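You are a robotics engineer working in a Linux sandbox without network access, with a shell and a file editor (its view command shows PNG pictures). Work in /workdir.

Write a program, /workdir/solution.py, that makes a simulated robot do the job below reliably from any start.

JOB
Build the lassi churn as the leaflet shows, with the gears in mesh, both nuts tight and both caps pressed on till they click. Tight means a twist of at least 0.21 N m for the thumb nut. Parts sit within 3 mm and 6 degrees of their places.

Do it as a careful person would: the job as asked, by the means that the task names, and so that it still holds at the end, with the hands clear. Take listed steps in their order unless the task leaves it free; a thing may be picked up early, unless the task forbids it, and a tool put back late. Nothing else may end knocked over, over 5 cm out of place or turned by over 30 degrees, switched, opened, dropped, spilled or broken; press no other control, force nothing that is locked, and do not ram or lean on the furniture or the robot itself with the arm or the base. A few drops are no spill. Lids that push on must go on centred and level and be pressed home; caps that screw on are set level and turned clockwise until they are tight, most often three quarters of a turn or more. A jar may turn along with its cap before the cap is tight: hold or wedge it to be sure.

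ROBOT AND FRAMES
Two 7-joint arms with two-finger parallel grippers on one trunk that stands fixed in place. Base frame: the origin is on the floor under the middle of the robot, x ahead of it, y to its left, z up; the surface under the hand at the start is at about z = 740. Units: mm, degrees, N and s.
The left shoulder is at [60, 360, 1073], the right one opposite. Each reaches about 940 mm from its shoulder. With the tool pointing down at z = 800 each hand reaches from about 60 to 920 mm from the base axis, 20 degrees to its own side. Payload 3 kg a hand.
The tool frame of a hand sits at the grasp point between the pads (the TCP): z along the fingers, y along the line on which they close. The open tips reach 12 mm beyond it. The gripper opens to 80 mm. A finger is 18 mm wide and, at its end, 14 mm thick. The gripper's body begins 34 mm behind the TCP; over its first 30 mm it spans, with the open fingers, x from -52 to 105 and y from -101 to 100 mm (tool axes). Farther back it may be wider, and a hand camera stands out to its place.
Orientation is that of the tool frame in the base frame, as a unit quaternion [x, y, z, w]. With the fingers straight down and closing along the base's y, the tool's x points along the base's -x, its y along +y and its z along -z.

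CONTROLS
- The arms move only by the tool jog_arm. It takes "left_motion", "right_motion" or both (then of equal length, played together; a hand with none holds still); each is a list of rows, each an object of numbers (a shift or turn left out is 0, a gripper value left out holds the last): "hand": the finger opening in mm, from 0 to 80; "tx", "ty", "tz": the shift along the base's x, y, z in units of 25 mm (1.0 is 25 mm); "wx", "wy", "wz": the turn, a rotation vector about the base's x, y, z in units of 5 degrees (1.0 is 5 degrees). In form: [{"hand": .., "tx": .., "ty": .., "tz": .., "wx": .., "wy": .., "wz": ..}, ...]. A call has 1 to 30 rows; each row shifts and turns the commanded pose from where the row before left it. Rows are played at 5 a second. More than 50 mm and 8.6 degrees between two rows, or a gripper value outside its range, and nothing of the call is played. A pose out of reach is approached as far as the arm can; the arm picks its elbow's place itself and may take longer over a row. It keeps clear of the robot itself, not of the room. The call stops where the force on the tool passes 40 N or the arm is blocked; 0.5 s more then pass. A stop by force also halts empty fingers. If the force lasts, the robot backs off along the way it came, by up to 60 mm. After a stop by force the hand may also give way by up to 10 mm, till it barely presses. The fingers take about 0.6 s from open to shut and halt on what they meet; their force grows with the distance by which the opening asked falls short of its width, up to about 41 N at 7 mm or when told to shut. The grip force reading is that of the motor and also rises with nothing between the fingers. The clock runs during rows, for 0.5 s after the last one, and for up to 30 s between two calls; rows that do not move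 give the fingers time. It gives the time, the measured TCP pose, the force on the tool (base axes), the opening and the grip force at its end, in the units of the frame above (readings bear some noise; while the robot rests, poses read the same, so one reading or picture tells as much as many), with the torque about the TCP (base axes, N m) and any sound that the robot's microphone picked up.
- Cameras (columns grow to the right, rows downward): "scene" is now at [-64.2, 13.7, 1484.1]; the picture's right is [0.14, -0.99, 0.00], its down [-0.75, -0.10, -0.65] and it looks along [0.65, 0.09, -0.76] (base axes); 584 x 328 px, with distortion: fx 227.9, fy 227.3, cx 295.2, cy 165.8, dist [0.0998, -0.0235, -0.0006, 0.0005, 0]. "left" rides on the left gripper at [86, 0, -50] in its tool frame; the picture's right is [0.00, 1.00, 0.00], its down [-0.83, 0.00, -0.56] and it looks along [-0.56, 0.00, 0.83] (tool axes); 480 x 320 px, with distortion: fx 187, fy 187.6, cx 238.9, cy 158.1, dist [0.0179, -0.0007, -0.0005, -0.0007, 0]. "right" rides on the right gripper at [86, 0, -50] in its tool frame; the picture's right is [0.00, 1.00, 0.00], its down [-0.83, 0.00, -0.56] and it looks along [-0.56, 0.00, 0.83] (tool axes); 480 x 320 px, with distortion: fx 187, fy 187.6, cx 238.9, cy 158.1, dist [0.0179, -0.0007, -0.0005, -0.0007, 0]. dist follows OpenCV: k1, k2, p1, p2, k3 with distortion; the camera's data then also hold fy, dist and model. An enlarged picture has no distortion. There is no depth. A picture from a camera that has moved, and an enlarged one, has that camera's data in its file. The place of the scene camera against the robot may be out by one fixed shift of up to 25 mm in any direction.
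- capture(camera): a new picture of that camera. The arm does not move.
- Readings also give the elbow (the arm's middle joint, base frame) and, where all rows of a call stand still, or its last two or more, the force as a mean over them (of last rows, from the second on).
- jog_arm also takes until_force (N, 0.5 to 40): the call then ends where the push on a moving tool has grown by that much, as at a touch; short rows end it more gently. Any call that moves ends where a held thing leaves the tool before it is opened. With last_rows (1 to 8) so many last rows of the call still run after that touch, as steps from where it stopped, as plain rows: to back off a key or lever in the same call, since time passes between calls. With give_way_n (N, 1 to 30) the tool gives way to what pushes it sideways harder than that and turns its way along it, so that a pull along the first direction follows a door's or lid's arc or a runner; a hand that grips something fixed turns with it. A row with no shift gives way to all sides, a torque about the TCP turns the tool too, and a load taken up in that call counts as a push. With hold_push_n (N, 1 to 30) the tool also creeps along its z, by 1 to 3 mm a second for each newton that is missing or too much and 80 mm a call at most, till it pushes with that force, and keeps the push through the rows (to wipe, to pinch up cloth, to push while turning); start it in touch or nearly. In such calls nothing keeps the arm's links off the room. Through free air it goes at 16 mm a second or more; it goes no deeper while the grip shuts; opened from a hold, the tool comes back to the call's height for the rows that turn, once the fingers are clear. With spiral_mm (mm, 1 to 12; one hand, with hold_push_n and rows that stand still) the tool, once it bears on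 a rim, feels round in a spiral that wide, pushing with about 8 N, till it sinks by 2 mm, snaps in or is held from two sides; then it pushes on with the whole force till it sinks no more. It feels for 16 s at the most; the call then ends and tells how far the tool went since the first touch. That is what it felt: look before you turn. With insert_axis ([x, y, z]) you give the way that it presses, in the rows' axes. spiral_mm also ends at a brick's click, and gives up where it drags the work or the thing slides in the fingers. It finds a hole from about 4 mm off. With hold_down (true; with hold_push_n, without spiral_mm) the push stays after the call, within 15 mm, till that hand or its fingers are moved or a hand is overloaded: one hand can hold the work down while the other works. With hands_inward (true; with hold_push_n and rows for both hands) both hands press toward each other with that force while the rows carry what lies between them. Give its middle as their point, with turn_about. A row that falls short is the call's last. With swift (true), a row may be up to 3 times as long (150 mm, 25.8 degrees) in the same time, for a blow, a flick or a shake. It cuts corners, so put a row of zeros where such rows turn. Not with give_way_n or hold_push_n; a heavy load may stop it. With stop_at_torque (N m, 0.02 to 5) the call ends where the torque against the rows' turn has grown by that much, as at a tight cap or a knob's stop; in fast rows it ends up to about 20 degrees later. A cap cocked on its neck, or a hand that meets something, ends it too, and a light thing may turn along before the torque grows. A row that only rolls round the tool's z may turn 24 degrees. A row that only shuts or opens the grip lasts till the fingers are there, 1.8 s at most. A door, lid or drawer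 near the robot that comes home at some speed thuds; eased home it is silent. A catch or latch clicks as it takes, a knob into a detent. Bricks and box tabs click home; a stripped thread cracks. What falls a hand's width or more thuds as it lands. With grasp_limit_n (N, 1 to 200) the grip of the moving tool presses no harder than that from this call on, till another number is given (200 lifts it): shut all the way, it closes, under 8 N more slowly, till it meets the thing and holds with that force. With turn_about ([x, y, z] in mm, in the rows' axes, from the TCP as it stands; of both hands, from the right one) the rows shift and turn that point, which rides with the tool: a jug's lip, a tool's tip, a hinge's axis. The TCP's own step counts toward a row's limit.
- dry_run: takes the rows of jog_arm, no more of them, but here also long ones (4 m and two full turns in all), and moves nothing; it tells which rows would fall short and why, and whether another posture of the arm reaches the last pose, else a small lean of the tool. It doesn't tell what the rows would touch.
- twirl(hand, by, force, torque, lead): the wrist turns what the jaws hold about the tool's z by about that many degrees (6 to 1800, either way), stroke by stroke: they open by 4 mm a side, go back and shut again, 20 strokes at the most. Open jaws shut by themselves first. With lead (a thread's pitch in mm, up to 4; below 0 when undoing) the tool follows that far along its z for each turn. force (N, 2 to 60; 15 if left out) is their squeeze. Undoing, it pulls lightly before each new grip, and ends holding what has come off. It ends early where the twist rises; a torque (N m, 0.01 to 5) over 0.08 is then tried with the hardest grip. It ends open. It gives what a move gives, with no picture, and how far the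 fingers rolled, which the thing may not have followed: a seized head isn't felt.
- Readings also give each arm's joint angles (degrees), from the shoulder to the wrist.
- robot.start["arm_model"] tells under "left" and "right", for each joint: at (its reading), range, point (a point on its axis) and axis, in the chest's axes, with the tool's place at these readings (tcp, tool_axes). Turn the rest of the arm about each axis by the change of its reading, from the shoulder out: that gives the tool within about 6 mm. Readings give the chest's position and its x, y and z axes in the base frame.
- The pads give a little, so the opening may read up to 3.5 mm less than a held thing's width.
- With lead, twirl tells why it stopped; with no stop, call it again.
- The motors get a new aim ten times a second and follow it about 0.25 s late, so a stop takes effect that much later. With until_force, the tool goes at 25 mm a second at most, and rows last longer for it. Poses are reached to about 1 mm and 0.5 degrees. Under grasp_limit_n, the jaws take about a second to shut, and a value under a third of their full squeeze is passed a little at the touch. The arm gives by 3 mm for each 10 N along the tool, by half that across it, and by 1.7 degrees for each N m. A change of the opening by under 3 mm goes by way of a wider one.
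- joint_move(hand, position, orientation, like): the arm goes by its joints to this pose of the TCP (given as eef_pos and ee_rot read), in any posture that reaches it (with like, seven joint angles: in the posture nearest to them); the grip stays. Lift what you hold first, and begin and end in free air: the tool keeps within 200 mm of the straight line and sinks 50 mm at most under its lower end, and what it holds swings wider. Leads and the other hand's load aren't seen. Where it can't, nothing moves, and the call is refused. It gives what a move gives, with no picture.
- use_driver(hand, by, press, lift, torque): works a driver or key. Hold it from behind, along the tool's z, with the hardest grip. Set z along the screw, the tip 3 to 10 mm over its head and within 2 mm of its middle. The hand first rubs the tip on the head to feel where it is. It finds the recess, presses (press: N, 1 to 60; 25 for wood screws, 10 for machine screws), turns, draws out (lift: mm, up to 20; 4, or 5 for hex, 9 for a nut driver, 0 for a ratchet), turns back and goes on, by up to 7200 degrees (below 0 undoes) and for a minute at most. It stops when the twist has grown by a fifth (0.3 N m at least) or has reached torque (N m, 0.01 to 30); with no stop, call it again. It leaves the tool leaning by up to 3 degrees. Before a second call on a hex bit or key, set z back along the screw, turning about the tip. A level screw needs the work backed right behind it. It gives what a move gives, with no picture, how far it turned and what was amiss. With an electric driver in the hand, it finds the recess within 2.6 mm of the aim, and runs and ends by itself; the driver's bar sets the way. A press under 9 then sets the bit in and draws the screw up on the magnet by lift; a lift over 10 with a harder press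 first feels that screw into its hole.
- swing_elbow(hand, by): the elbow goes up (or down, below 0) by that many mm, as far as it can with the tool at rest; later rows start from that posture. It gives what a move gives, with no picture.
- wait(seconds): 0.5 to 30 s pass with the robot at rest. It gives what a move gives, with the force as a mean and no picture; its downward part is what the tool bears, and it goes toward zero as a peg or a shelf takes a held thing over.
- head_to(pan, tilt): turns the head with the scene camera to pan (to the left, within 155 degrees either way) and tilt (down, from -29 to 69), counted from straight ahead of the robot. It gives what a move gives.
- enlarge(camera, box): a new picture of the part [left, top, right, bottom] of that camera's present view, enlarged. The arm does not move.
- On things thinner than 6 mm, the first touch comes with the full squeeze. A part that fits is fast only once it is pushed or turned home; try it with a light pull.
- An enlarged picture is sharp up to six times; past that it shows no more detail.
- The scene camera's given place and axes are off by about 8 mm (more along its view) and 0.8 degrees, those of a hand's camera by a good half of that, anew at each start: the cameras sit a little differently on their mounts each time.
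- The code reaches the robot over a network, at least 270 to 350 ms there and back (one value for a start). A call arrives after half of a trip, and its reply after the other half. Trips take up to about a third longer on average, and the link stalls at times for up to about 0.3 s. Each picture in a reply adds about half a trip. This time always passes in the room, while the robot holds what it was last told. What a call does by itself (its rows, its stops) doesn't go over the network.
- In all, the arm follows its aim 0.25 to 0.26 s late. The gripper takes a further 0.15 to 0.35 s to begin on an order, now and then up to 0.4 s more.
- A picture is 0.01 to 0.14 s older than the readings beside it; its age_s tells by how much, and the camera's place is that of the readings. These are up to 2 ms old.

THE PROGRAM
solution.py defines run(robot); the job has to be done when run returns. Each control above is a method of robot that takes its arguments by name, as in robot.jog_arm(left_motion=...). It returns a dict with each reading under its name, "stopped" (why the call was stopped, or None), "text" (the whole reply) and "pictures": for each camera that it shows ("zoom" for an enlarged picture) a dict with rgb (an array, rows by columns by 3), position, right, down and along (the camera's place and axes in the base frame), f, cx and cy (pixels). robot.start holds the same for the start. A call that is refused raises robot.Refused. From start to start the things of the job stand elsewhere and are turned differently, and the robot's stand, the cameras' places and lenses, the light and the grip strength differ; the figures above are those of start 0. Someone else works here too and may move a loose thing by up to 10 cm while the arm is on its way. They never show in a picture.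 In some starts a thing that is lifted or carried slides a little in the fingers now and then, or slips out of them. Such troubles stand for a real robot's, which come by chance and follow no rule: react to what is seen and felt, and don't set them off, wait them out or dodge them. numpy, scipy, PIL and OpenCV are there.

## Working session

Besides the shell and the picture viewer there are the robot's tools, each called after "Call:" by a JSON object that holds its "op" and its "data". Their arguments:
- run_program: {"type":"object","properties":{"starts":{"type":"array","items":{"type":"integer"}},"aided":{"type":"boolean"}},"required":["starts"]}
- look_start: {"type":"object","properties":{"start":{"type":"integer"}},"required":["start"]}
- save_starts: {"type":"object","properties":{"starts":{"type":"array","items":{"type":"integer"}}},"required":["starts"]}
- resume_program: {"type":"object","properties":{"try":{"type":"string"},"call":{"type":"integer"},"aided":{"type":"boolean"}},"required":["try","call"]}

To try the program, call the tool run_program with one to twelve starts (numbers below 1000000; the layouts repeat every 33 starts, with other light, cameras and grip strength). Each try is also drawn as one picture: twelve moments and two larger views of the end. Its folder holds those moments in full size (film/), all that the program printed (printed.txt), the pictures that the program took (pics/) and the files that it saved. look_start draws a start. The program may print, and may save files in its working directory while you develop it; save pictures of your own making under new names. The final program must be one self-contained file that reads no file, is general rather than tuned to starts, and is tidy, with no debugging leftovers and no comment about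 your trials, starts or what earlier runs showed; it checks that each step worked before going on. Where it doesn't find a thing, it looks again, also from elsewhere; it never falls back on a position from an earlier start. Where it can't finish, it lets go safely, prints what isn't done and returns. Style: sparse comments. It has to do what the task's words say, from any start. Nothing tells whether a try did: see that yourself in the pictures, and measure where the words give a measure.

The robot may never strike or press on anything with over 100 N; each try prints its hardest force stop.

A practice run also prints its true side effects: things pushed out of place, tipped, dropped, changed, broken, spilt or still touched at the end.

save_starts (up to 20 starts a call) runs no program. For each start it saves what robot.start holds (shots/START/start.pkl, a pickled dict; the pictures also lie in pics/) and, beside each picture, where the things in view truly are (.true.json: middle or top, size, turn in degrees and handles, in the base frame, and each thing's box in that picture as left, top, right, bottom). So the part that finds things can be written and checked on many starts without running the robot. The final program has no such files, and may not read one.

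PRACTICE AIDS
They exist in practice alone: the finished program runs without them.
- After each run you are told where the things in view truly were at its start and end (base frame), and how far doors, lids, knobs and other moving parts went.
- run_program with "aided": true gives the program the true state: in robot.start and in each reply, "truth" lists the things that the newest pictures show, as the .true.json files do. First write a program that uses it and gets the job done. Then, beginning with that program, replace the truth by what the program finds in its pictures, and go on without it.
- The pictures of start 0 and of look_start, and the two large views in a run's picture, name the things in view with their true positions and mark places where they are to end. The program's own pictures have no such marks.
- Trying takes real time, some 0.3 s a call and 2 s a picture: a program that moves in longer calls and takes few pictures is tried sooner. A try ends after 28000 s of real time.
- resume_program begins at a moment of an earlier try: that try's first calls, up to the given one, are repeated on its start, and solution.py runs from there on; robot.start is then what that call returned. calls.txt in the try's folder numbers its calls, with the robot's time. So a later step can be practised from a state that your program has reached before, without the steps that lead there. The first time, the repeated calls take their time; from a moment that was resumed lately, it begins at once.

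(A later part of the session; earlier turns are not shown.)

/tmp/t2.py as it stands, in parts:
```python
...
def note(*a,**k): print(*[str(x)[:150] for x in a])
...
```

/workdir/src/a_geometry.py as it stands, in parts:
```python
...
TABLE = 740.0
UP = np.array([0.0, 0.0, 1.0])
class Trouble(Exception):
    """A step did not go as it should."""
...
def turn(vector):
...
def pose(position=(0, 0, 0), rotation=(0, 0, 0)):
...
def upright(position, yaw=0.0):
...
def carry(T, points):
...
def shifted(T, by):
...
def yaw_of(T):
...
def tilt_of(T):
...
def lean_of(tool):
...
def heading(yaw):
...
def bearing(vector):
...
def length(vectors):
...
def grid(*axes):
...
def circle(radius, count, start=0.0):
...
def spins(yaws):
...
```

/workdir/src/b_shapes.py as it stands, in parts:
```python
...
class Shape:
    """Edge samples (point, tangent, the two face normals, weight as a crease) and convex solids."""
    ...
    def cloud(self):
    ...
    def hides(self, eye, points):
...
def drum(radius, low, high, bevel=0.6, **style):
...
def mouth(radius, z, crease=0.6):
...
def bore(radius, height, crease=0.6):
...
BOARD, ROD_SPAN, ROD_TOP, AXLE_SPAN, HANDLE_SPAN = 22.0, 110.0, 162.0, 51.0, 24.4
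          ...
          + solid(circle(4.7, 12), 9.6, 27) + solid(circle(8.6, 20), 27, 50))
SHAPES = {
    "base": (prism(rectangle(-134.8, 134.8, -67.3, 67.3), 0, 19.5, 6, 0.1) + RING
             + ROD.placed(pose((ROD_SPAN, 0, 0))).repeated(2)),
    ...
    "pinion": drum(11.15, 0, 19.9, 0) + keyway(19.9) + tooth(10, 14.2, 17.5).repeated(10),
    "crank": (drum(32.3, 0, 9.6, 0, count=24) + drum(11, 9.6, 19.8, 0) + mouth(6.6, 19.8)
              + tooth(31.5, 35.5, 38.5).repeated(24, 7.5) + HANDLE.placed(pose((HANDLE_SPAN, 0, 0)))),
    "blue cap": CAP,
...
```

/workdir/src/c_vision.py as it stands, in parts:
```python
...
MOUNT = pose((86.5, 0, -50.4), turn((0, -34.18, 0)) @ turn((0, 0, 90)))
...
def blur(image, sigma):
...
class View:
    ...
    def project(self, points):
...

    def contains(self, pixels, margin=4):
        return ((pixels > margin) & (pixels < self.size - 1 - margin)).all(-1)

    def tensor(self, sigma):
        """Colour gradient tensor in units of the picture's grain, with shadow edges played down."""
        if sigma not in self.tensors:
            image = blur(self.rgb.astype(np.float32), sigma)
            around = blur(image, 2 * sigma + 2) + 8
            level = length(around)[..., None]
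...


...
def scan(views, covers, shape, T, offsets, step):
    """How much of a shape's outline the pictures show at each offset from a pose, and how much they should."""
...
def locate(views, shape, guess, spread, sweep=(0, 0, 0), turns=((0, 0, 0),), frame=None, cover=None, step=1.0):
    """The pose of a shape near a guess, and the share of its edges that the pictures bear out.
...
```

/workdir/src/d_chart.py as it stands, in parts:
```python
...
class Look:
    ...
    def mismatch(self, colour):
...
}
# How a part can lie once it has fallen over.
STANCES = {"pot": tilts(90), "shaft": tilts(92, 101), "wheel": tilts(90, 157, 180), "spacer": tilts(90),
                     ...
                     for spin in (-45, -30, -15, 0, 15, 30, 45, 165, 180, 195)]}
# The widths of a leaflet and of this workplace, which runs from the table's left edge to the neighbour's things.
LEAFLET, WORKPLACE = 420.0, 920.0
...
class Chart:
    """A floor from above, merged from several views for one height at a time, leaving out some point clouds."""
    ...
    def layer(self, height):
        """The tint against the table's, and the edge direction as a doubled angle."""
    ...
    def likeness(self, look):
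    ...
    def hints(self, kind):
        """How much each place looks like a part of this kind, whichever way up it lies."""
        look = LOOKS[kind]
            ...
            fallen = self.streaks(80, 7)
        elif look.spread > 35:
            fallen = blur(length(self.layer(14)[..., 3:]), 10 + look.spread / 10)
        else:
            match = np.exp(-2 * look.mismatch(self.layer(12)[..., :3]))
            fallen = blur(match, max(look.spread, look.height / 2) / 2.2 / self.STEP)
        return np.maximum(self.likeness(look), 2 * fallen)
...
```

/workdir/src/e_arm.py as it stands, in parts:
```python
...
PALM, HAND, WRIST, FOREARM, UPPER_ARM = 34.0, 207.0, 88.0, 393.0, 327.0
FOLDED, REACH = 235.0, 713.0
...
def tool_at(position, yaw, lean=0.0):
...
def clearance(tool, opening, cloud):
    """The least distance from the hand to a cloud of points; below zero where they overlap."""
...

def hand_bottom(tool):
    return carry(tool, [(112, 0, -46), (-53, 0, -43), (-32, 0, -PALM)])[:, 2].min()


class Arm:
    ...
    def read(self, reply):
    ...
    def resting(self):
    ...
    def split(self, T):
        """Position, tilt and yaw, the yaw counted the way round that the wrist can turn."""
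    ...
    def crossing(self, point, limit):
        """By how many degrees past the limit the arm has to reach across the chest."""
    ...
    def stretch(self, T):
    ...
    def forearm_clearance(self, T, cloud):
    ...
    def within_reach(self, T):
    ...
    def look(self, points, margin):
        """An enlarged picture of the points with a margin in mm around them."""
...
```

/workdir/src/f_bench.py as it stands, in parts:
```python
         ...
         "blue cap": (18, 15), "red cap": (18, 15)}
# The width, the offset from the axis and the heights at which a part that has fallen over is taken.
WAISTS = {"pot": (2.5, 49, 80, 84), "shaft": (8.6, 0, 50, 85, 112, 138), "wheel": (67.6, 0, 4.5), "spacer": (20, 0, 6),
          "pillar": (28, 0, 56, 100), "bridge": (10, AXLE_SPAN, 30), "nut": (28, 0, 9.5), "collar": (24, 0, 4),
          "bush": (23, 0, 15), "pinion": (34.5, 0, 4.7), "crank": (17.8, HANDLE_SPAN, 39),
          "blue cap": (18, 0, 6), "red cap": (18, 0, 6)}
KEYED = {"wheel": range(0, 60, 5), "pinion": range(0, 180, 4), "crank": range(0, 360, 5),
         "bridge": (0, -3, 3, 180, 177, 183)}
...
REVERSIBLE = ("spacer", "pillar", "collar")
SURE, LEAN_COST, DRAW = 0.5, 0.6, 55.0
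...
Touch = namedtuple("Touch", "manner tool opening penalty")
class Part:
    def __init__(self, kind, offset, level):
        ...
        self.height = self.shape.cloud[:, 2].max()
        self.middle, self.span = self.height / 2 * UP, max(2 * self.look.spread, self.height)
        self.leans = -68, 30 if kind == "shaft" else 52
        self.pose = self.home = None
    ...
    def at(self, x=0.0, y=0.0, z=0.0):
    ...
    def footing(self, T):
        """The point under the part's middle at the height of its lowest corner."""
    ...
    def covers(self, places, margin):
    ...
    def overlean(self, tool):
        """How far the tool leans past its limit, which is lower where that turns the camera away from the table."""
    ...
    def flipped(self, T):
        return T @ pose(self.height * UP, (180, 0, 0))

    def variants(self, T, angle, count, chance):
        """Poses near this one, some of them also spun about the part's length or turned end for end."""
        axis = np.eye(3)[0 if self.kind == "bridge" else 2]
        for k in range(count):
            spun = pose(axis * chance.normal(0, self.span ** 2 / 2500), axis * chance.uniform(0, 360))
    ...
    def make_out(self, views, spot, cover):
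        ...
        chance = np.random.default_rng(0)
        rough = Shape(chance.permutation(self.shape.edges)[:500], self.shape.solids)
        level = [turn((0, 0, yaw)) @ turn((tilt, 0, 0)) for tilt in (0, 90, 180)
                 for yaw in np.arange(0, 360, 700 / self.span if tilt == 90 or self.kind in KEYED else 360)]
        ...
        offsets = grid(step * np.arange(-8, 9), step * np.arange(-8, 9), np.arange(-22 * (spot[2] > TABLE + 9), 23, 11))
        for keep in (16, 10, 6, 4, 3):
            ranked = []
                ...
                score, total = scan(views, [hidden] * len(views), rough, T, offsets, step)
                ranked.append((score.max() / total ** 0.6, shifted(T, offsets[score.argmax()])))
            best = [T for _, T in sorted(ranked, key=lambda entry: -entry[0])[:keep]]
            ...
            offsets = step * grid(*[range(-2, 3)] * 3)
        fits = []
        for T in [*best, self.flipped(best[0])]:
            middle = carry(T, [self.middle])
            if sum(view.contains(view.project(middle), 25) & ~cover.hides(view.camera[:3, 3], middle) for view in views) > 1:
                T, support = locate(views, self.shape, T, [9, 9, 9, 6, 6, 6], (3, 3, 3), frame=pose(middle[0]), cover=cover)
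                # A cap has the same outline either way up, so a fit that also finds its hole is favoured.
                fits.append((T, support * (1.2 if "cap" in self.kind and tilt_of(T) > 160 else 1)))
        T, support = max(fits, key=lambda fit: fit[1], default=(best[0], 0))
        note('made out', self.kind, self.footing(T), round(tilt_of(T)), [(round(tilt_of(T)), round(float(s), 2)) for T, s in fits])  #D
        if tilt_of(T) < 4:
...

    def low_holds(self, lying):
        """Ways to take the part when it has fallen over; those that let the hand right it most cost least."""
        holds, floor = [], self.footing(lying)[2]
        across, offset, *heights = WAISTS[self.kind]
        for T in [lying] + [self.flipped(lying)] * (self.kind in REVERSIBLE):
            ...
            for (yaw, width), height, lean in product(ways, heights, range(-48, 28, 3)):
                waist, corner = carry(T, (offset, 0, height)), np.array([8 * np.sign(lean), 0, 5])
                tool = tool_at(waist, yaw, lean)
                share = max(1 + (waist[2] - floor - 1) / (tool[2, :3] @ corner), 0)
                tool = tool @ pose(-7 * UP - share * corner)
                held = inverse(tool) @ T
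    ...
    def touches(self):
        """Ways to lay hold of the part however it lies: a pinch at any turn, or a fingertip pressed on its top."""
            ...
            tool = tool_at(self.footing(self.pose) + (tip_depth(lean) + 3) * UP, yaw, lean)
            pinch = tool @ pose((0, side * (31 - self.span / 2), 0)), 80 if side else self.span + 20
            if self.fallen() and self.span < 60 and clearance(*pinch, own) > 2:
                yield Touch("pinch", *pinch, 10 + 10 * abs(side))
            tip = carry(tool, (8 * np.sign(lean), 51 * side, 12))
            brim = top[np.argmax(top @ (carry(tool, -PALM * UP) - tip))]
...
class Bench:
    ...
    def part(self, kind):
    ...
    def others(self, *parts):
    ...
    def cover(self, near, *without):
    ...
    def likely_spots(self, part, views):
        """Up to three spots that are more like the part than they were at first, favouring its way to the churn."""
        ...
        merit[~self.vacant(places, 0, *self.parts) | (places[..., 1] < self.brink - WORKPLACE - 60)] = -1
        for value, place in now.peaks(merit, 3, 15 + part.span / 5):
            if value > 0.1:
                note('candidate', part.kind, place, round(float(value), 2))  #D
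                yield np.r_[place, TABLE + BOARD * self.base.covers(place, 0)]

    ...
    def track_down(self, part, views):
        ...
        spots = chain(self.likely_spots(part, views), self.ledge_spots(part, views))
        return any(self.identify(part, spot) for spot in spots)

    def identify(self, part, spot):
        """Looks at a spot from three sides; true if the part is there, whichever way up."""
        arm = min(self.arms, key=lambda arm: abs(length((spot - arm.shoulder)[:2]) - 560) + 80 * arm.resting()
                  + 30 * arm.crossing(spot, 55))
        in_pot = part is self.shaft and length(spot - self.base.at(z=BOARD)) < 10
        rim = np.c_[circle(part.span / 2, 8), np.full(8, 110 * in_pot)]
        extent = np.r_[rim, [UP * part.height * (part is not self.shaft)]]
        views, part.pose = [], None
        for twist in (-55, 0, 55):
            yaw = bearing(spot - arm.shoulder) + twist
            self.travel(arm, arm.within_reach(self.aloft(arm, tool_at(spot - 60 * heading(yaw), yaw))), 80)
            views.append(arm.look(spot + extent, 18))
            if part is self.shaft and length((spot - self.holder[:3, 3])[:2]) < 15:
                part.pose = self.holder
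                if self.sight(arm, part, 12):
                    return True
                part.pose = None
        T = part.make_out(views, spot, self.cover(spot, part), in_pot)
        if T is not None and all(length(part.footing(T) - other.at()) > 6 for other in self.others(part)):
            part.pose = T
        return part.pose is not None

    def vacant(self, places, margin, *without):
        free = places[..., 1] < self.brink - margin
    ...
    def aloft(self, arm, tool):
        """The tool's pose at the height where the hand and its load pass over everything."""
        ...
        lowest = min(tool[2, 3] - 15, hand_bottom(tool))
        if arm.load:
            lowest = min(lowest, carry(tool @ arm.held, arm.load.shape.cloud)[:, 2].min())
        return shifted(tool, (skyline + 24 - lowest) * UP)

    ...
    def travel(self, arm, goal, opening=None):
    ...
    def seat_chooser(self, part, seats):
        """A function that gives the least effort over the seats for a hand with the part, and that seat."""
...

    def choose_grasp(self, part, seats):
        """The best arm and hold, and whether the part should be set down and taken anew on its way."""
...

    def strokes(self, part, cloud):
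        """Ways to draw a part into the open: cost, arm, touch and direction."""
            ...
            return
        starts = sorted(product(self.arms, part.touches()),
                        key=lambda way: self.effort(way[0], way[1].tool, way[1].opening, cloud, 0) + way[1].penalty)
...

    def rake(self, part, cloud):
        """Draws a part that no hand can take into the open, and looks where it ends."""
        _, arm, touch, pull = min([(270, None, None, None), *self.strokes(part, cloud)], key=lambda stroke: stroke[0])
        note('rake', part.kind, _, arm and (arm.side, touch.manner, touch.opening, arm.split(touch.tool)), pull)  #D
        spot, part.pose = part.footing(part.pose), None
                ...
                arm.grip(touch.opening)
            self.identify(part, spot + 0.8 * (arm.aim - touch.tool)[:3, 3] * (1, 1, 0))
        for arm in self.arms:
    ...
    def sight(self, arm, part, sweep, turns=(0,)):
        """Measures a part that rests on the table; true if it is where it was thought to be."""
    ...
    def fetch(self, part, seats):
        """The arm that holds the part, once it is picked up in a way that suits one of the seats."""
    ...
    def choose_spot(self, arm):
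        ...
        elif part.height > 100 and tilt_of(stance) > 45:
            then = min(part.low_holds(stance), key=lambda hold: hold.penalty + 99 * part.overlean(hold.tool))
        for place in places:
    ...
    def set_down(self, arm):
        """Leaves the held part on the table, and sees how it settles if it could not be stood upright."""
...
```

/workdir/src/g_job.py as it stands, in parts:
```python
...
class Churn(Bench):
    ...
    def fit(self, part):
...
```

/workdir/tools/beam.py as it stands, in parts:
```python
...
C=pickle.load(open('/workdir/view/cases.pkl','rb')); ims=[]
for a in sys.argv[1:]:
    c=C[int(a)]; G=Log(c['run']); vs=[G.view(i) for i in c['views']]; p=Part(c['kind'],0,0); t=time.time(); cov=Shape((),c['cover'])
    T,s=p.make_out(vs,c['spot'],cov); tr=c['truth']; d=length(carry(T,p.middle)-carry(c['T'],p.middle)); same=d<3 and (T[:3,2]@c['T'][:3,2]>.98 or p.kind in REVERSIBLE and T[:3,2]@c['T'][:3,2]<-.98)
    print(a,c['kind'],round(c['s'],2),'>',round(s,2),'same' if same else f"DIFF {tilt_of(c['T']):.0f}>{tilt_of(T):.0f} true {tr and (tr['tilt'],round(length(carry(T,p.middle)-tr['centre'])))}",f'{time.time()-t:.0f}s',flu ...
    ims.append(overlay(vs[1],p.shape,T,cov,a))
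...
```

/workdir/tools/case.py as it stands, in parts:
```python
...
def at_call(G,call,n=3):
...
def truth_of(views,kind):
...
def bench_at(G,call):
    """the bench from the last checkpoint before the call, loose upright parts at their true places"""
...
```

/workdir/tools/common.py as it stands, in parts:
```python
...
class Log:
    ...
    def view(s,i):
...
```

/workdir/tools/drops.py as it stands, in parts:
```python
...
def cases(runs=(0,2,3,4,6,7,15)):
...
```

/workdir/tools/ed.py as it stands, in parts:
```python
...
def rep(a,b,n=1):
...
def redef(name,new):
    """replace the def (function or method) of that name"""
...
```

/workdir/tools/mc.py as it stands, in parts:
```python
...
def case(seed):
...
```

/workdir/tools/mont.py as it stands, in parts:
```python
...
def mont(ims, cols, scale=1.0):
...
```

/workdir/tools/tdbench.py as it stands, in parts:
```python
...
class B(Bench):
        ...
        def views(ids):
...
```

```bash
cd /workdir && python3 - <<'E'
exec(open('tools/ed.py').read())
rep('''        axis = np.eye(3)[0 if self.kind == "bridge" else 2]
''','''        axis = np.eye(3)[0 if self.kind == "bridge" else 2]
''')
rep("        self.middle, self.span = self.height / 2 * UP, max(2 * self.look.spread, self.height)\n",
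'''        self.middle = {"crank": 4.8, "bridge": 7}.get(kind, self.height / 2) * UP
        self.span = max(2 * self.look.spread, self.height)
''')
rep("        return T @ pose(self.height * UP, (180, 0, 0))","        return T @ pose(2 * self.middle, (180, 0, 0))")
rep('''        fits = []
        for T in [*best, self.flipped(best[0])]:
            middle = carry(T, [self.middle])
            if sum(view.contains(view.project(middle), 25) & ~cover.hides(view.camera[:3, 3], middle) for view in views) > 1:
                T, support = locate(views, self.shape, T, [9, 9, 9, 6, 6, 6], (3, 3, 3), frame=pose(middle[0]), cover=cover)
''','''        fits, turns = [], spins(KEYED.get(self.kind, (0,)))
        for T in [*best, self.flipped(best[0])]:
            frame = T @ pose(self.middle)
            if sum(view.shows(frame[:3, 3], cover) for view in views) > 1:
                T, support = locate(views, self.shape, T, [9, 9, 9, 6, 6, 999], (2, 2, 5), turns, frame, cover)
''')
rep("        for keep in (16, 10, 6, 4, 3):","        for keep in (16, 10, 6, 4, 2):")
rep('''    def tensor(self, sigma):''','''    def shows(self, point, cover):
        return self.contains(self.project(point)) and not cover.hides(self.camera[:3, 3], point[None])[0]

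    def tensor(self, sigma):''')
rep('''    def contains(self, pixels, margin=4):
        return ((pixels > margin) & (pixels < self.size - 1 - margin)).all(-1)''','''    def contains(self, pixels):
        return ((pixels > 4) & (pixels < self.size - 5)).all(-1)''')
E
python3 - <<'E' > /tmp/ids
import pickle
C=pickle.load(open('/workdir/view/cases.pkl','rb'))
from collections import defaultdict
import numpy as np
D=defaultdict(list)
for i,c in enumerate(C):
    if c['s']>.55: D[c['kind'],round(np.degrees(np.arccos(c['T'][2,2]))/40)].append(i)
print(*[i for k,v in D.items() for i in v[::max(1,len(v)//3)][:3]])
E
tools/beam2 249 255 292 307 309 362 $(cat /tmp/ids) | awk '/DIFF/{print; next} {s=s" "$2":"$(NF-4)">"$(NF-2)} END{print s}'
```

```text
1 bridge 0.83 > 0.93 DIFF 1>180 true (0, 18) 9s
22 nut 0.67 > 0 DIFF 90>92 true None 5s
25 nut 0.64 > 0 DIFF 90>95 true None 6s
28 nut 0.65 > 0 DIFF 90>33 true None 5s
87 red cap 0.93 > 1.05 DIFF 1>178 true None 2s
166 shaft 0.57 > 0.37 DIFF 102>77 true (101, 20) 3s
206 bridge 0.8 > 0.9 DIFF 0>179 true None 9s
244 bridge 0.86 > 0.94 DIFF 0>179 true (0, 18) 9s
249 crank 0.27 > 0.28 DIFF 116>116 true (121, 46) 12s
255 crank 0.17 > 0.73 DIFF 107>121 true (121, 23) 11s
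292 lid 0.18 > 0.76 DIFF 9>93 true (94, 1) 6s
300 collar 0.83 > 0.34 DIFF 90>90 true (90, 4) 5s
302 collar 0.61 > 0 DIFF 90>75 true (90, 36) 4s
305 collar 0.68 > 0 DIFF 90>97 true (90, 39) 6s
307 crank 0.19 > 0.77 DIFF 8>18 true (18, 22) 10s
309 crank 0.16 > 0.74 DIFF 105>18 true (18, 22) 10s
362 bridge 0.45 > 0.78 DIFF 114>41 true (41, 18) 11s
 lid:0.86>0.87 blue:0.91>0.92 spacer:0.85>0.84 spacer:0.87>0.87 nut:0.93>0.94 spacer:0.82>0.82 pillar:0.89>0.89 pot:0.91>0.91 pillar:0.73>0.85 collar:0.91>0.92 red:0.92>1.1 red:0.82>0.81 red:0.8>0.81 red:0.91>0.89 shaft:0.56>0.62 pillar:0.88>0.88 red:0.97>0.97 shaft:0.71>0.68 shaft:0.62>0.71 lid:0.87>0.87 pinion:0.74>0.78 blue:0.88>0.84 blue:0.74>0.74 blue:0.94>0.94 pillar:0.86>0.86 shaft:0.61>0.65 wheel:0.9>0.9 pillar:0.93>0.93 shaft:0.7>0.69 pillar:0.89>0.89 crank:0.77>0.79 spacer:0.84>0.84 collar:0.89>0.89 nut:0.91>0.91 bush:0.79>0.8 bush:0.8>0.8 bush:0.78>0.79 pinion:0.76>0.77 wheel:0.92>0.92 lid:0.9>0.91 nut:0.92>0.93 blue:0.94>0.93 pot:0.89>0.9 crank:0.81>0.81 collar:0.9>0.9 pot:0.86>0.9 wheel:0.91>0.91 crank:0.68>0.76 bush:0.85>0.85 pinion:0.68>0.76 crank:0.66>0.67 crank:0.75>0.75 bush:0.77>0.78 bush:0.88>0.89
```

```bash
cd /workdir && python3 - <<'E'
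exec(open('tools/ed.py').read())
rep('''                ranked.append((score.max() / total ** 0.6''','''                score[self.footing(T)[2] + offsets[:, 2] < TABLE - 2 - step] = 0
                ranked.append((score.max() / total ** 0.6''')
rep('''                fits.append((T, support * (1.2 if "cap" in self.kind and tilt_of(T) > 160 else 1)))
''','''                favour = 0.1 * ("cap" in self.kind and tilt_of(T) > 160)
                fits.append((T, support + favour - max(TABLE - self.footing(T)[2] - self.span / 50, 0) / 20))
''')
E
sed -i 's/^C=pickle/note=lambda *a,**k: "-v" in sys.argv and print(*a)\nC=pickle/; s/^for a in sys.argv\[1:\]:/for a in [a for a in sys.argv[1:] if a!="-v"]:/; s/carry(T,p.middle)-tr/carry(T,p.height\/2*UP)-tr/' tools/beam.py
export OMP_NUM_THREADS=1; python3 tools/beam.py -v $(python3 -c "
import pickle
print(*[i for i,c in enumerate(pickle.load(open('/workdir/view/cases.pkl','rb'))) if 'cap' in c['kind'] and c['s']>.5])") | paste - - | sed 's/  */ /g; s/made out//' > /tmp/c1 & python3 tools/beam.py -v 1 166 249 300 206 22 302 362 | paste - - | sed 's/  */ /g; s/made out//'; wait; cat /tmp/c1
```

```text
 bridge [691.1 150. 737.9] 0 [(0, 0.84), (0, 0.84), (180, -0.69)]	1 bridge 0.83 > 0.84 same 9s
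 shaft [724. 324.3 738.8] 102 [(102, 0.56), (102, 0.56), (79, 0.39)]	166 shaft 0.57 > 0.56 same 3s
 crank [524.8 182.5 753.6] 116 [(116, 0.28), (114, 0.25), (64, 0.22)]	249 crank 0.27 > 0.28 DIFF 116>116 true (121, 41) 12s
 collar [635.8 165.8 758.6] 90 [(90, 0.34), (90, 0.34), (89, 0.33)]	300 collar 0.83 > 0.34 DIFF 90>90 true (90, 4) 4s
 bridge [838.7 -52.6 739.4] 0 [(0, 0.8), (1, 0.8), (179, -0.69)]	206 bridge 0.8 > 0.8 same 10s
 nut [633. 208.5 779.5] 92 []	22 nut 0.67 > 0 DIFF 90>92 true None 5s
 collar [621.5 140.1 746. ] 75 []	302 collar 0.61 > 0 DIFF 90>75 true (90, 36) 3s
 bridge [785.3 -49. 739.9] 41 [(41, 0.78), (41, 0.78), (139, 0.09)]	362 bridge 0.45 > 0.78 DIFF 114>41 true (41, 1) 7s
 blue cap [ 471.7 -105.5 739.1] 1 [(1, 0.88), (1, 0.89), (178, 0.6)]	2 blue cap 0.91 > 0.89 same 3s
 red cap [483.4 1. 739.6] 178 [(178, 1.01), (178, 1.02), (1, 0.96)]	36 red cap 0.92 > 1.02 same 3s
 red cap [ 597.3 -129.2 740.1] 91 [(90, 0.79), (91, 0.81), (89, 0.71)]	37 red cap 0.82 > 0.81 same 3s
 red cap [ 543.1 -156.5 740.6] 90 [(90, 0.77), (90, 0.81), (91, 0.78)]	38 red cap 0.8 > 0.81 same 3s
 red cap [ 601.3 -121.7 740.1] 1 [(1, 0.89), (1, 0.89), (177, 0.65)]	39 red cap 0.91 > 0.89 same 2s
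 red cap [ 397.6 -388.6 740.1] 2 [(2, 0.97), (2, 0.97), (178, 0.69)]	60 red cap 0.97 > 0.97 same 2s
 blue cap [670.2 210.6 741.3] 1 [(179, 0.76), (179, 0.69), (1, 0.81)]	84 blue cap 0.88 > 0.81 DIFF 179>0 true None 3s
 blue cap [717.7 351.5 739.5] 90 [(90, 0.73), (90, 0.73), (90, 0.7)]	85 blue cap 0.74 > 0.73 same 3s
 blue cap [715.2 356.1 739.4] 1 [(1, 0.93), (1, 0.93), (179, 0.65)]	86 blue cap 0.94 > 0.93 same 3s
 red cap [434.7 73.5 741.4] 1 [(178, 0.92), (178, 0.93), (1, 0.94)]	87 red cap 0.93 > 0.94 same 3s
 red cap [ 597.3 -173.3 739. ] 177 [(177, 0.93), (177, 0.89), (1, 0.92)]	220 red cap 0.92 > 0.93 DIFF 1>177 true None 3s
 blue cap [ 770. -176.2 739.9] 1 [(1, 0.93), (1, 0.93), (179, 0.65)]	233 blue cap 0.94 > 0.93 same 3s
 red cap [758.3 -46.5 740.5] 2 [(2, 0.94), (1, 0.94), (177, 0.7)]	394 red cap 0.95 > 0.94 same 3s
```

View /workdir/view/a.png

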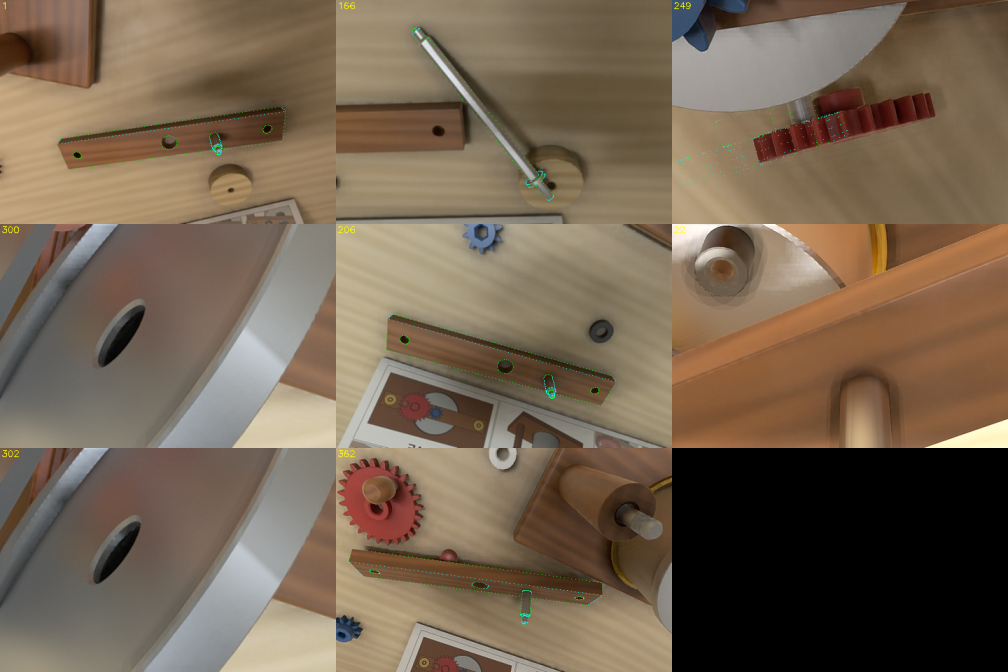

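```bash
cd /workdir && python3 - <<'E'
exec(open('tools/ed.py').read())
rep("favour = 0.1 *","favour = 0.24 *")
rep("        rough = Shape(chance.permutation(self.shape.edges)[:500], self.shape.solids)\n",
"""        rough = BLANK_GEAR if self.kind == "crank" else Shape(chance.permutation(self.shape.edges)[:500], self.shape.solids)\n""")
rep("SHAPES = {\n","BLANK_GEAR = drum(36.5, 0, 9.6, 0, crease=0.8) + drum(11, 9.6, 19.8, 0) + bore(6.2, 19.8, 1.0)\nSHAPES = {\n")
rep("drum(11, 9.6, 19.8, 0) + mouth(6.6, 19.8)\n","drum(11, 9.6, 19.8, 0) + bore(6.6, 19.8)\n")
E
tools/beam2 $(python3 -c "
import pickle
print(*[i for i,c in enumerate(pickle.load(open('/workdir/view/cases.pkl','rb'))) if 'crank' in c['kind'] and (c['s']>.5 or c['truth']) and c['spot'][2]<800])")
```

```text
179 crank 0.77 > 0.79 same 7s
180 crank 0.63 > 0.81 same 7s
240 crank 0.81 > 0.63 same 6s
249 crank 0.27 > 0.73 DIFF 116>121 true (121, 1) 8s
255 crank 0.17 > 0.72 DIFF 107>121 true (121, 1) 8s
287 crank 0.68 > 0.18 DIFF 142>28 true (141, 38) 5s
288 crank 0.62 > 0.6 same 8s
307 crank 0.19 > 0.55 DIFF 8>18 true (18, 1) 8s
308 crank 0.2 > 0.25 DIFF 1>12 true (18, 6) 9s
309 crank 0.16 > 0.53 DIFF 105>18 true (18, 1) 9s
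312 crank 0.2 > 0.27 same 10s
313 crank 0.2 > 0.23 DIFF 7>14 true (18, 4) 8s
314 crank 0.24 > 0.2 DIFF 15>15 true (18, 8) 7s
329 crank 0.19 > 0.17 DIFF 98>63 true (127, 48) 7s
353 crank 0.66 > 0.27 DIFF 142>42 true (141, 45) 9s
354 crank 0.75 > 0.75 same 8s
359 crank 0.65 > 0.72 same 8s
379 crank 0.79 > 0.78 same 9s
```

```bash
cd /workdir && python3 - <<'E'
exec(open('tools/ed.py').read())
redef('make_out','''
    def guess(self, views, spot, cover):
        """The pose near the spot, whichever way up, that wins a search from coarse to fine."""
        chance = np.random.default_rng(0)
        level = [turn((0, 0, yaw)) @ turn((tilt, 0, 0)) for tilt in (0, 90, 180)
                 for yaw in np.arange(0, 360, 700 / self.span if tilt == 90 or self.kind == "bridge" else 100)]
        poses = [pose(rotation=R) for R in [*level, *Rotation.random(300, chance).as_matrix()]]
        poses = [shifted(T, spot - self.footing(T)) for T in poses]
        thin = Shape(chance.permutation(self.shape.edges)[:500], self.shape.solids)
        step, angle = min(2 + self.span / 24, 7), min(12, 1000 / self.span)
        offsets = grid(step * np.arange(-8, 9), step * np.arange(-8, 9), range(-22 * (spot[2] > TABLE + 9), 23, 11))
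        for stage, keep in enumerate((16, 12, 8, 5, 3, 1)):
            shape, ranked = BLANK_GEAR if self.kind == "crank" and stage < 1 else thin, []
            for T in poses:
                score, total = scan(views, [cover if stage else Shape()] * len(views), shape, T, offsets, step)
                score[self.footing(T)[2] + offsets[:, 2] < TABLE - 2 - step] = 0
                ranked.append((score.max() / total ** 0.6, shifted(T, offsets[score.argmax()])))
            best = [T for _, T in sorted(ranked, key=lambda entry: -entry[0])[:keep]]
            poses = [*best, *(other for T in best for other in self.variants(T, angle, 130 // keep, chance))]
            step, angle = max(0.7 * step, 1), 0.65 * angle
            offsets = step * grid(*[range(-2, 3)] * 3)
        return best[0]

    def make_out(self, views, spot, cover):
        """The pose near the spot that the views bear out best, and its support."""
        def refined(T):
            T, support = locate(views, self.shape, T, [9, 9, 9, 6, 6, 999], (2, 2, 5),
                                spins(KEYED.get(self.kind, (0,))), T @ pose(self.middle), cover)
            # A cap has the same outline either way up, so a fit that also finds its hole is favoured.
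            support += 0.24 * ("cap" in self.kind and tilt_of(T) > 160 and support > SURE)
            return T, support - max(TABLE - self.footing(T)[2] - self.span / 50, 0) / 20

        T = self.guess(views, spot, cover)
        if sum(view.shows(carry(T, self.middle), cover) for view in views) < 2:
            note('made out', self.kind, self.footing(T), 0, [])  #D
            return T, 0
        T, _ = refined(T)
        T, support = max(refined(T), refined(self.flipped(T)), key=lambda fit: fit[1])
        note('made out', self.kind, self.footing(T), round(tilt_of(T)), round(float(support), 2))  #D
        if self.kind in REVERSIBLE and tilt_of(T) > 90:
            T = self.flipped(T)
        if tilt_of(T) < 4:
            T = upright(T[:3, 3], yaw_of(T))
        gap = self.footing(T)[2] - TABLE
        return shifted(T, -gap * (gap < 2.5) * UP), support
''')
E
tools/beam2 $(python3 -c "
import pickle
print(*[i for i,c in enumerate(pickle.load(open('/workdir/view/cases.pkl','rb'))) if 'crank' in c['kind'] and (c['s']>.5 or c['truth']) and c['spot'][2]<800])")
```

```text
179 crank 0.77 > 0.79 same 10s
180 crank 0.63 > 0.81 same 9s
240 crank 0.81 > 0.81 same 9s
249 crank 0.27 > 0.73 DIFF 116>121 true (121, 1) 13s
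255 crank 0.17 > 0.73 DIFF 107>121 true (121, 1) 12s
287 crank 0.68 > 0.76 same 8s
288 crank 0.62 > 0.8 same 8s
307 crank 0.19 > 0.77 DIFF 8>18 true (18, 1) 9s
308 crank 0.2 > 0.77 DIFF 1>18 true (18, 1) 7s
309 crank 0.16 > 0.75 DIFF 105>18 true (18, 1) 8s
312 crank 0.2 > 0.73 DIFF 8>18 true (18, 1) 9s
313 crank 0.2 > 0.77 DIFF 7>18 true (18, 1) 7s
314 crank 0.24 > 0.76 DIFF 15>18 true (18, 1) 8s
329 crank 0.19 > 0.53 DIFF 98>54 true (127, 44) 7s
353 crank 0.66 > 0.67 same 8s
354 crank 0.75 > 0.75 same 8s
359 crank 0.65 > 0.8 same 7s
379 crank 0.79 > 0.79 same 8s
```

```bash
cd /workdir && export OMP_NUM_THREADS=1; NEG=$(python3 -c "
import pickle
print(*[i for i,c in enumerate(pickle.load(open('/workdir/view/cases.pkl','rb'))) if c['s']<.45 and not c['truth']][::3])"); (python3 tools/beam.py $NEG $(cat /tmp/ids) 362 292 20 110 41 173 342 > /tmp/reg 2>&1 &) ; cat > tools/cand.py <<'E'
exec(open('/workdir/tools/case.py').read())
ims=[]
for a in sys.argv[1:]:
    r,c,k=a.split(':'); c=int(c); G=Log('030_start'+r if '_' not in r else r); b=bench_at(G,c); views=at_call(G,c,12)
    p=next(p for p in b.parts if p.kind==k and not p.fitted); p.pose=None; t=time.time()
    tr=truth_of(views,k); tr=np.array(tr[0]['centre']) if tr else None
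    print(a,'true',tr,[s.round() for s in b.likely_spots(p,views)],round(time.time()-t),flush=True)
    if tr is not None:
        known=[o.cloud() for o in b.others(b.base)]; ch=Chart(views,known); j,i=((tr[:2]-ch.CORNER)/ch.STEP).astype(int); cut=np.s_[max(i-70,0):i+70,j-70:j+70]
        for im in (128+150*ch.layer(p.look.height)[cut][...,[1,2,0]],255*ch.hints(k)[cut][...,None]+np.zeros(3),128+200*ch.likeness(p.look)[cut][...,None]+np.zeros(3)):
            ims.append(cv2.resize(np.clip(im,0,255).astype(np.uint8),(480,320)))
cv2.imwrite('/workdir/view/b.png',mont(ims,6,.4))
E
python3 tools/cand.py 14:69:pot 1:617:crank 9:366:crank 14:358:crank 10:370:bush 13:510:crank
```

```text
14:69:pot true [655. 326. 798.] [array([762., 493., 740.]), array([784., 520., 740.]), array([796., 487., 740.])] 2
1:617:crank true [488. 186. 763.] [array([566., 294., 740.]), array([650., -98., 740.]), array([504., 214., 740.])] 2
9:366:crank true [559. 146. 797.] [array([ 771., -124.,  740.]), array([ 747., -298.,  740.]), array([783., -95., 740.])] 2
14:358:crank true [518. 304. 760.] [array([ 855., -202.,  740.]), array([682.,  16., 740.]), array([ 825., -209.,  740.])] 2
10:370:bush true [ 944. -495.  752.] [array([748., 118., 740.]), array([744.,  92., 740.]), array([732.,  26., 740.])] 2
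13:510:crank true [727. 195. 777.] [array([428., 276., 740.]), array([428., 307., 740.]), array([436., 478., 740.])] 2
```

View /workdir/view/b.png

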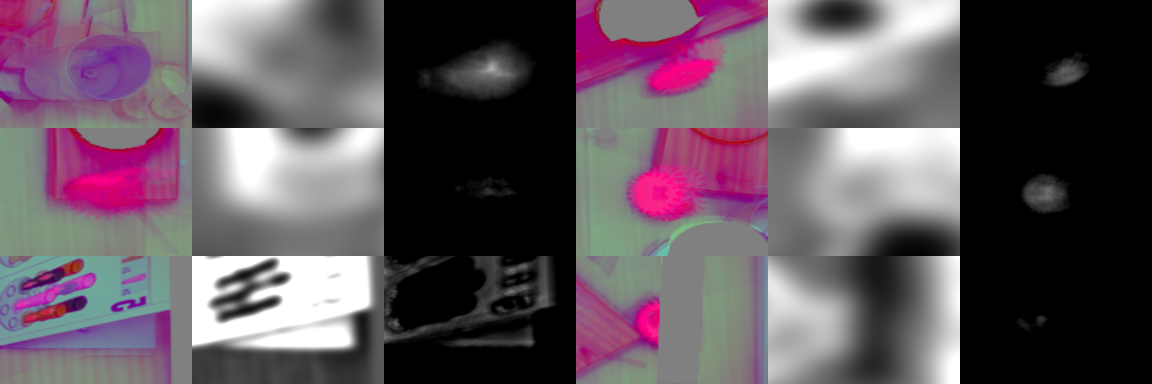

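```bash
cd /workdir && python3 - <<'E'
exec(open('tools/ed.py').read())
import re
s=open('src/d_chart.py').read()
a=s.index('# How a part can lie once'); b=s.index('# The widths of a leaflet')
open('src/d_chart.py','w').write(s[:a]+s[b:])
redef('tilts','')
rep('''        elif look.spread > 35:
            fallen = blur(length(self.layer(14)[..., 3:]), 10 + look.spread / 10)
        else:
            match = np.exp(-2 * look.mismatch(self.layer(12)[..., :3]))
''','''        else:
            match = np.exp(-2 * look.mismatch(self.layer(60 if kind == "pot" else 12)[..., :3]))
''')
redef('identify','''
    def identify(self, part, spot):
        """Looks at a spot from three sides; true if the part is there, whichever way up."""
        arm = min(self.arms, key=lambda arm: abs(length((spot - arm.shoulder)[:2]) - 560) + 80 * arm.resting()
                  + 30 * arm.crossing(spot, 55))
        low = part.kind in ("bridge", "shaft") and spot[2] <= TABLE + BOARD
        extent = spot + np.r_[np.c_[circle(part.span / 2, 8), np.zeros(8)], [0.8 * part.span * UP * (not low)]]
        views, part.pose, cover = [], None, self.cover(spot, part)
        for twist in (-55, 0, 55):
            yaw = bearing(spot - arm.shoulder) + twist
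            tools = [arm.within_reach(self.aloft(arm, tool_at(spot + way * heading(yaw), yaw))) for way in (-60, 0, 50)]
            self.travel(arm, min(tools, key=lambda T: cover.hides(carry(T, MOUNT[:3, 3]), extent + 5 * UP).sum() // 3), 80)
            views.append(arm.look(extent, 30))
            if part is self.shaft and length((spot - self.holder[:3, 3])[:2]) < 15:
                part.pose = self.holder
                if self.sight(arm, part, 12):
                    return True
                part.pose = None
        T, support = part.make_out(views, spot, cover)
        if support > SURE and all(length(part.footing(T) - other.at()) > 6 for other in self.others(part)):
            part.pose = T
        return part.pose is not None
''')
rep('''        offsets = grid(step * np.arange(-8, 9), step * np.arange(-8, 9), range(-22 * (spot[2] > TABLE + 9), 23, 11))
''','''        offsets = grid(*[np.arange(-22 - 4 * step, 22 + 4.5 * step, step)] * 2, range(-22 * (spot[2] > TABLE + 9), 23, 11))
''')
# floor check
rep('''def hand_bottom(tool):
    return carry(tool, [(112, 0, -46), (-53, 0, -43), (-32, 0, -PALM)])[:, 2].min()
''','''def hand_bottom(tool):
    return carry(tool, [(112, 0, -46), (-53, 0, -43), (-32, 0, -PALM), (0, 103, -PALM), (0, -103, -PALM)])[:, 2].min()
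''')
redef('effort','''
    def floor(self, places):
        return TABLE + BOARD * self.base.covers(places[..., :2], 0)

    def effort(self, arm, tool, opening, cloud, lift=35):
        strain, tips = arm.strain(tool), carry(tool, [(0, side * (opening / 2 + 7), 12) for side in (-1, 1)])
        if (not np.isfinite(strain) or arm.stretch(shifted(tool, lift * UP)) > REACH or hand_bottom(tool) < TABLE + 5
                or (tips[:, 2] < self.floor(tips) - 0.5).any()):
            return np.inf
        room = min(clearance(tool, opening, cloud), arm.forearm_clearance(tool, cloud), hand_bottom(tool) - TABLE + 5)
        return strain + LEAN_COST * lean_of(tool) + max(20 - room, 0) ** 2 / 8 + 100 * (room < 2)
''')
rep("yield np.r_[place, TABLE + BOARD * self.base.covers(place, 0)]","yield np.r_[place, self.floor(place)]")
s=open('src/f_bench.py').read()
a=s.index('# The width, the offset from the axis'); b=s.index('KEYED = ')
open('src/f_bench.py','w').write(s[:a]+'''# The width, the offset from the axis and the heights at which a part that has fallen over is taken.
WAISTS = {"pot": (2.5, 49, 80, 84), "shaft": (8.6, 0, 50, 85, 112, 138), "wheel": (67.6, 0, 4.5), "spacer": (20, 0, 6),
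          "lid": (30, 0, 16), "pillar": (28, 0, 56, 100), "bridge": (10, AXLE_SPAN, 30), "nut": (28, 0, 9.5),
          "collar": (24, 0, 4), "bush": (23, 0, 15), "pinion": (34.5, 0, 4.7), "crank": (17.8, HANDLE_SPAN, 39),
          "blue cap": (18, 0, 6), "red cap": (18, 0, 6)}
'''+s[b:])
rep('''        holds, floor = [], self.footing(lying)[2]
''','''        holds = []
''')
rep("    def low_holds(self, lying):","    def low_holds(self, lying, floor):")
rep('''                waist, corner = carry(T, (offset, 0, height)), np.array([8 * np.sign(lean), 0, 5])
                tool = tool_at(waist, yaw, lean)
                share = max(1 + (waist[2] - floor - 1) / (tool[2, :3] @ corner), 0)
''','''                waist = carry(T, height * UP) + offset * (heading(yaw + 90) if self.kind == "pot" else T[:3, 0])
                tool, corner = tool_at(waist, yaw, lean), np.array([8 * np.sign(lean), 0, 5])
                share = max(1 + (waist[2] - max(floor(waist), lowest) - 1) / (tool[2, :3] @ corner), 0)
''')
rep('''        holds = []
        across,''','''        holds, lowest = [], self.footing(lying)[2]
        across,''')
rep("then = min(part.low_holds(stance), key=lambda hold: hold.penalty + 99 * part.overlean(hold.tool))",
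    "holds = part.low_holds(shifted(stance, places[0]), self.floor)\n            then = min(holds, key=lambda hold: hold.penalty + 99 * part.overlean(hold.tool))")
redef('choose_grasp','''
    def best_grasp(self, part, seats, *without):
        """The best arm and hold, and whether the part should be set down and taken anew on its way; or None."""
        cloud, cover = self.cloud(part.at(z=part.height / 2), part, *without), self.cover(part.at(), part)
        choose, onward = self.seat_chooser(part, seats), {}
        if part.fallen():
            holds, regrasp = part.low_holds(part.pose, self.floor), 150 if part is self.shaft else -1
        else:
            holds, regrasp = part.holds, np.inf if part.staged or part.kind in ("shaft", "bridge") else 28
        detours = {arm: 3 * arm.resting() + max(-arm.sign * part.at()[1], 0) / 25 for arm in self.arms}
        best = 190 + 180 * part.fallen(), None
        for hold in sorted(holds, key=lambda hold: hold.penalty + LEAN_COST * lean_of(hold.tool)):
            if hold.penalty + LEAN_COST * lean_of(hold.tool) > best[0]:
                break
            tool = part.pose @ hold.tool
            for arm in self.arms:
                effort = self.effort(arm, tool, hold.opening, cloud) + hold.penalty + detours[arm]
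                if effort > min(best[0], 140 + hold.penalty * part.fallen()):
                    continue
                effort += 30 * cover.hides(carry(tool, MOUNT[:3, 3]) + 35 * UP, part.at(z=part.height / 2)[None])[0]
                key = arm, hold.family
                if key not in onward:
                    askew = lean_of(hold.tool) > (1 if part.kind == "nut" else 20)
                    onward[key] = choose(arm, hold.held, hold.width)[0] + 30 * askew
                option = effort + min(onward[key], regrasp), (arm, hold, onward[key] > regrasp)
                best = min(best, option, key=lambda option: option[0])
        if best[1]: note('grasp', part.kind, best[1][0].side, best[1][0].split(part.pose @ best[1][1].tool), best[1][1].width, best[1][1].opening, best[1][1].family, 'STAGE' * int(best[1][2]), round(best[0], 1))  #D
        return best[1]

    def choose_grasp(self, part, seats):
        """The best grasp; if there is none, a neighbour in the way is put aside or the part is drawn into the open."""
        grasp = self.best_grasp(part, seats)
        if grasp:
            return grasp
        near = [other for other in self.others(part, self.shaft) if not other.fitted and other.covers(part.at()[:2], 130)]
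        for other in sorted(near, key=lambda other: length(other.at() - part.at()) - other.height):
            if self.best_grasp(part, seats, other) and self.best_grasp(other, [other.pose]):
                note('aside', other.kind)  #D
                self.set_down(self.fetch(other, [other.pose]))
                break
        else:
            self.rake(part)
        raise Trouble(f"no hand could get at the {part.kind}")
''')
rep('''    def rake(self, part, cloud):
        """Draws a part that no hand can take into the open, and looks where it ends."""
        _, arm, touch, pull = min([(270, None, None, None), *self.strokes(part, cloud)], key=lambda stroke: stroke[0])
''','''    def rake(self, part):
        """Draws a part that no hand can take into the open, and looks where it ends."""
        _, arm, touch, pull = min([(250, None, None, None), *self.strokes(part)], key=lambda stroke: stroke[0])
''')
rep('''    def strokes(self, part, cloud):''','''    def strokes(self, part):''')
rep('''        starts = sorted(product(self.arms, part.touches()),''','''        cloud = self.cloud(part.footing(part.pose), part)
        starts = sorted(product(self.arms, part.touches()),''')
rep("spot + 0.8 * (arm.aim - touch.tool)[:3, 3] * (1, 1, 0)","spot + (arm.aim - touch.tool)[:3, 3] * (0.55, 0.55, 0)")
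rep('''                if arm.load:
                    return arm
''','''                if arm.load is part:
                    return arm
                if arm.load:
                    self.set_down(arm)
''')
rep('''            pinch = tool @ pose((0, side * (31 - self.span / 2), 0)), 80 if side else self.span + 20
            if self.fallen() and self.span < 60 and clearance(*pinch, own) > 2:
                yield Touch("pinch", *pinch, 10 + 10 * abs(side))
''','''            for short in (0, 1, 1.6) if self.fallen() and self.span < 60 else ():
                back = shifted(tool, -12 * short * tool[:3, 2] * (1, 1, 0))
                pinch = back @ pose((0, side * (31 - self.span / 2), 0)), 80 if side else self.span + 20
                if clearance(*pinch, own) > 2 and clearance(pinch[0], self.span / 2 + 62 * abs(side), own) < 99:
                    yield Touch("pinch", *pinch, 10 * (1 + abs(side) + short))
'''.replace(" and clearance(pinch[0], self.span / 2 + 62 * abs(side), own) < 99",""))
E
export OMP_NUM_THREADS=1; python3 tools/cand.py 14:69:pot 1:617:crank 9:366:crank 14:358:crank 10:69:pot 029_start117:419:crank 5:260:bridge 025_start58:256:bridge; grep -c . /tmp/reg; awk '$3<.45 && $5>.42' /tmp/reg | cut -c1-70
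```

```text
14:69:pot true [655. 326. 798.] [array([676., 340., 740.]), array([642., 346., 740.]), array([710., 328., 740.])] 2
1:617:crank true [488. 186. 763.] [array([500., 199., 740.]), array([522., 178., 740.]), array([472., 214., 740.])] 2
9:366:crank true [559. 146. 797.] [array([576., 130., 762.]), array([549., 145., 762.]), array([604., 118., 762.])] 2
14:358:crank true [518. 304. 760.] [array([507., 307., 740.]), array([514., 277., 762.]), array([522., 334., 740.])] 2
10:69:pot true [806. 321. 784.] [array([824., 320., 740.]), array([812., 288., 740.]), array([789., 314., 740.])] 2
029_start117:419:crank true None [array([ 738., -203.,  740.]), array([ 768., -210.,  740.]), array([ 708., -196.,  740.])] 2
5:260:bridge true [839. -64. 758.] [array([824., -36., 740.]), array([ 838., -101.,  740.]), array([818.,  30., 740.])] 2
025_start58:256:bridge true None [array([434.,  80., 762.])] 2
21
11 pillar 0.39 > 0.76 DIFF 92>0 true None 3s
17 shaft 0.41 > 0.57 DIFF 94>100 true None 4s
115 pillar 0.19 > 0.85 DIFF 1>0 true None 2s
125 shaft 0.37 > 0.51 DIFF 89>82 true None 3s
140 shaft 0.42 > 0.46 DIFF 87>76 true None 4s
```

```bash
cd /workdir && export OMP_NUM_THREADS=1; tail -3 /tmp/reg | cut -c1-150; pgrep -fc tools/beam; sed -i 's/now.peaks(merit, 3, 15 + part.span \/ 5)/now.peaks(merit, 3, 22 + part.span \/ 5)/' src/f_bench.py; python3 tools/beam.py 11 17 115 125 140 329 >/dev/null; cat tools/mc.py tools/world.py
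```

```text
247 crank 0.11 > 0.1 DIFF 113>61 true None 7s
253 crank 0.15 > 0 DIFF 115>6 true None 7s
257 crank 0.14 > 0.16 DIFF 99>54 true None 10s
1
"""mc.py seed count: share of moved or fallen parts that no hand can get at"""
exec(open('/workdir/tools/world.py').read())
N=[]
def note(*a,**k): N.append(a)
def rk(s,part,cloud): x=min([(999,None,Touch("-",0,0,0),(0,1))]+list(s.strokes(part,cloud)),key=lambda x:x[0]); N.append((x[2].manner+str(x[2].opening)+" "+str(round(bearing(x[3]))),x[0]))
Churn.rake=rk
def case(seed):
    g=np.random.default_rng(seed); n=int(g.integers(33)); i=int(g.integers(1,18)); b,p=world(n,i); mode=('move','fall')[seed%2]
    if mode=='fall' and p.kind not in STANCES: return
    for _ in range(60):
        if mode=='move': T=shifted(p.home,g.uniform(40,100)*heading(g.uniform(0,360)))
        else:
            S=upright((0,0,0),g.uniform(0,360))@pose(rotation=(g.choice(STANCES[p.kind]),0,0))
            T=shifted(S,np.r_[p.home[:2,3],TABLE]+(g.exponential(30)+p.height/3)*heading(g.uniform(0,360))-p.footing(S))
        c=carry(T,HOLDER.cloud if p is b.shaft and mode=='move' else p.shape.cloud)
        if b.vacant(c[:,:2],8 if mode=='move' else 0,p).all() and c[:,0].min()>300 and (p is b.shaft and mode=='move' or length((c-b.holder[:3,3])[:,:2]).min()>28):
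            p.pose=T
            if p is b.shaft and mode=='move': b.holder=T
            return b,p,mode,n
if __name__=='__main__' and len(sys.argv)>2:
    out=[]
    seeds=range(int(sys.argv[1]),int(sys.argv[2])) if sys.argv[1]!='list' else [int(x) for x in sys.argv[2:]]
    for seed in seeds:
        c=case(seed)
        if not c: continue
        b,p,mode,n=c; N.clear()
        try: b.choose_grasp(p,b.seats(p)); r='ok'
        except Trouble: r='rake' if N[-1][1]<220 else 'X'
        out.append((mode,r))
        if r=='X' or sys.argv[1]=='list': print(seed,n,mode,p.kind,p.footing(p.pose)[:2],round(tilt_of(p.pose)),r,N[-1][0],round(N[-1][-1]),flush=True)
    import collections; print(sorted(collections.Counter(out).items()))
"""world(n, index): a bench of layout n with the parts before index fitted"""
exec(open('/workdir/tools/common.py').read())
np.set_printoptions(precision=0)
LAY=pickle.load(open('/workdir/view/layouts.pkl','rb')); BR=pickle.load(open("/workdir/view/brinks.pkl","rb"))
class R0:
    class Refused(Exception): pass
    start=pickle.load(open('/workdir/shots/0/start.pkl','rb'))
_H={}
def world(n,index):
    b=Churn(R0); P,b.leaflets=LAY[n]; b.brink=BR[n][0]
    for p,(T,y) in zip(b.parts,P):
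        p.pose=p.home=upright(T[:3,3],y) if p.kind in KEYED else T
    b.holder=b.shaft.pose; b.base.fitted=True
    for p in b.parts[1:index]: p.pose=upright(b.base.at(p.offset,z=p.level),yaw_of(b.base.pose)); p.fitted=True
    p=b.parts[index]
    if p.kind not in _H: _H[p.kind]=p.holds
    p.__dict__['holds']=_H[p.kind]
    return b,p
IDX={k:i for i,(k,_,_) in enumerate(PLAN)}
```

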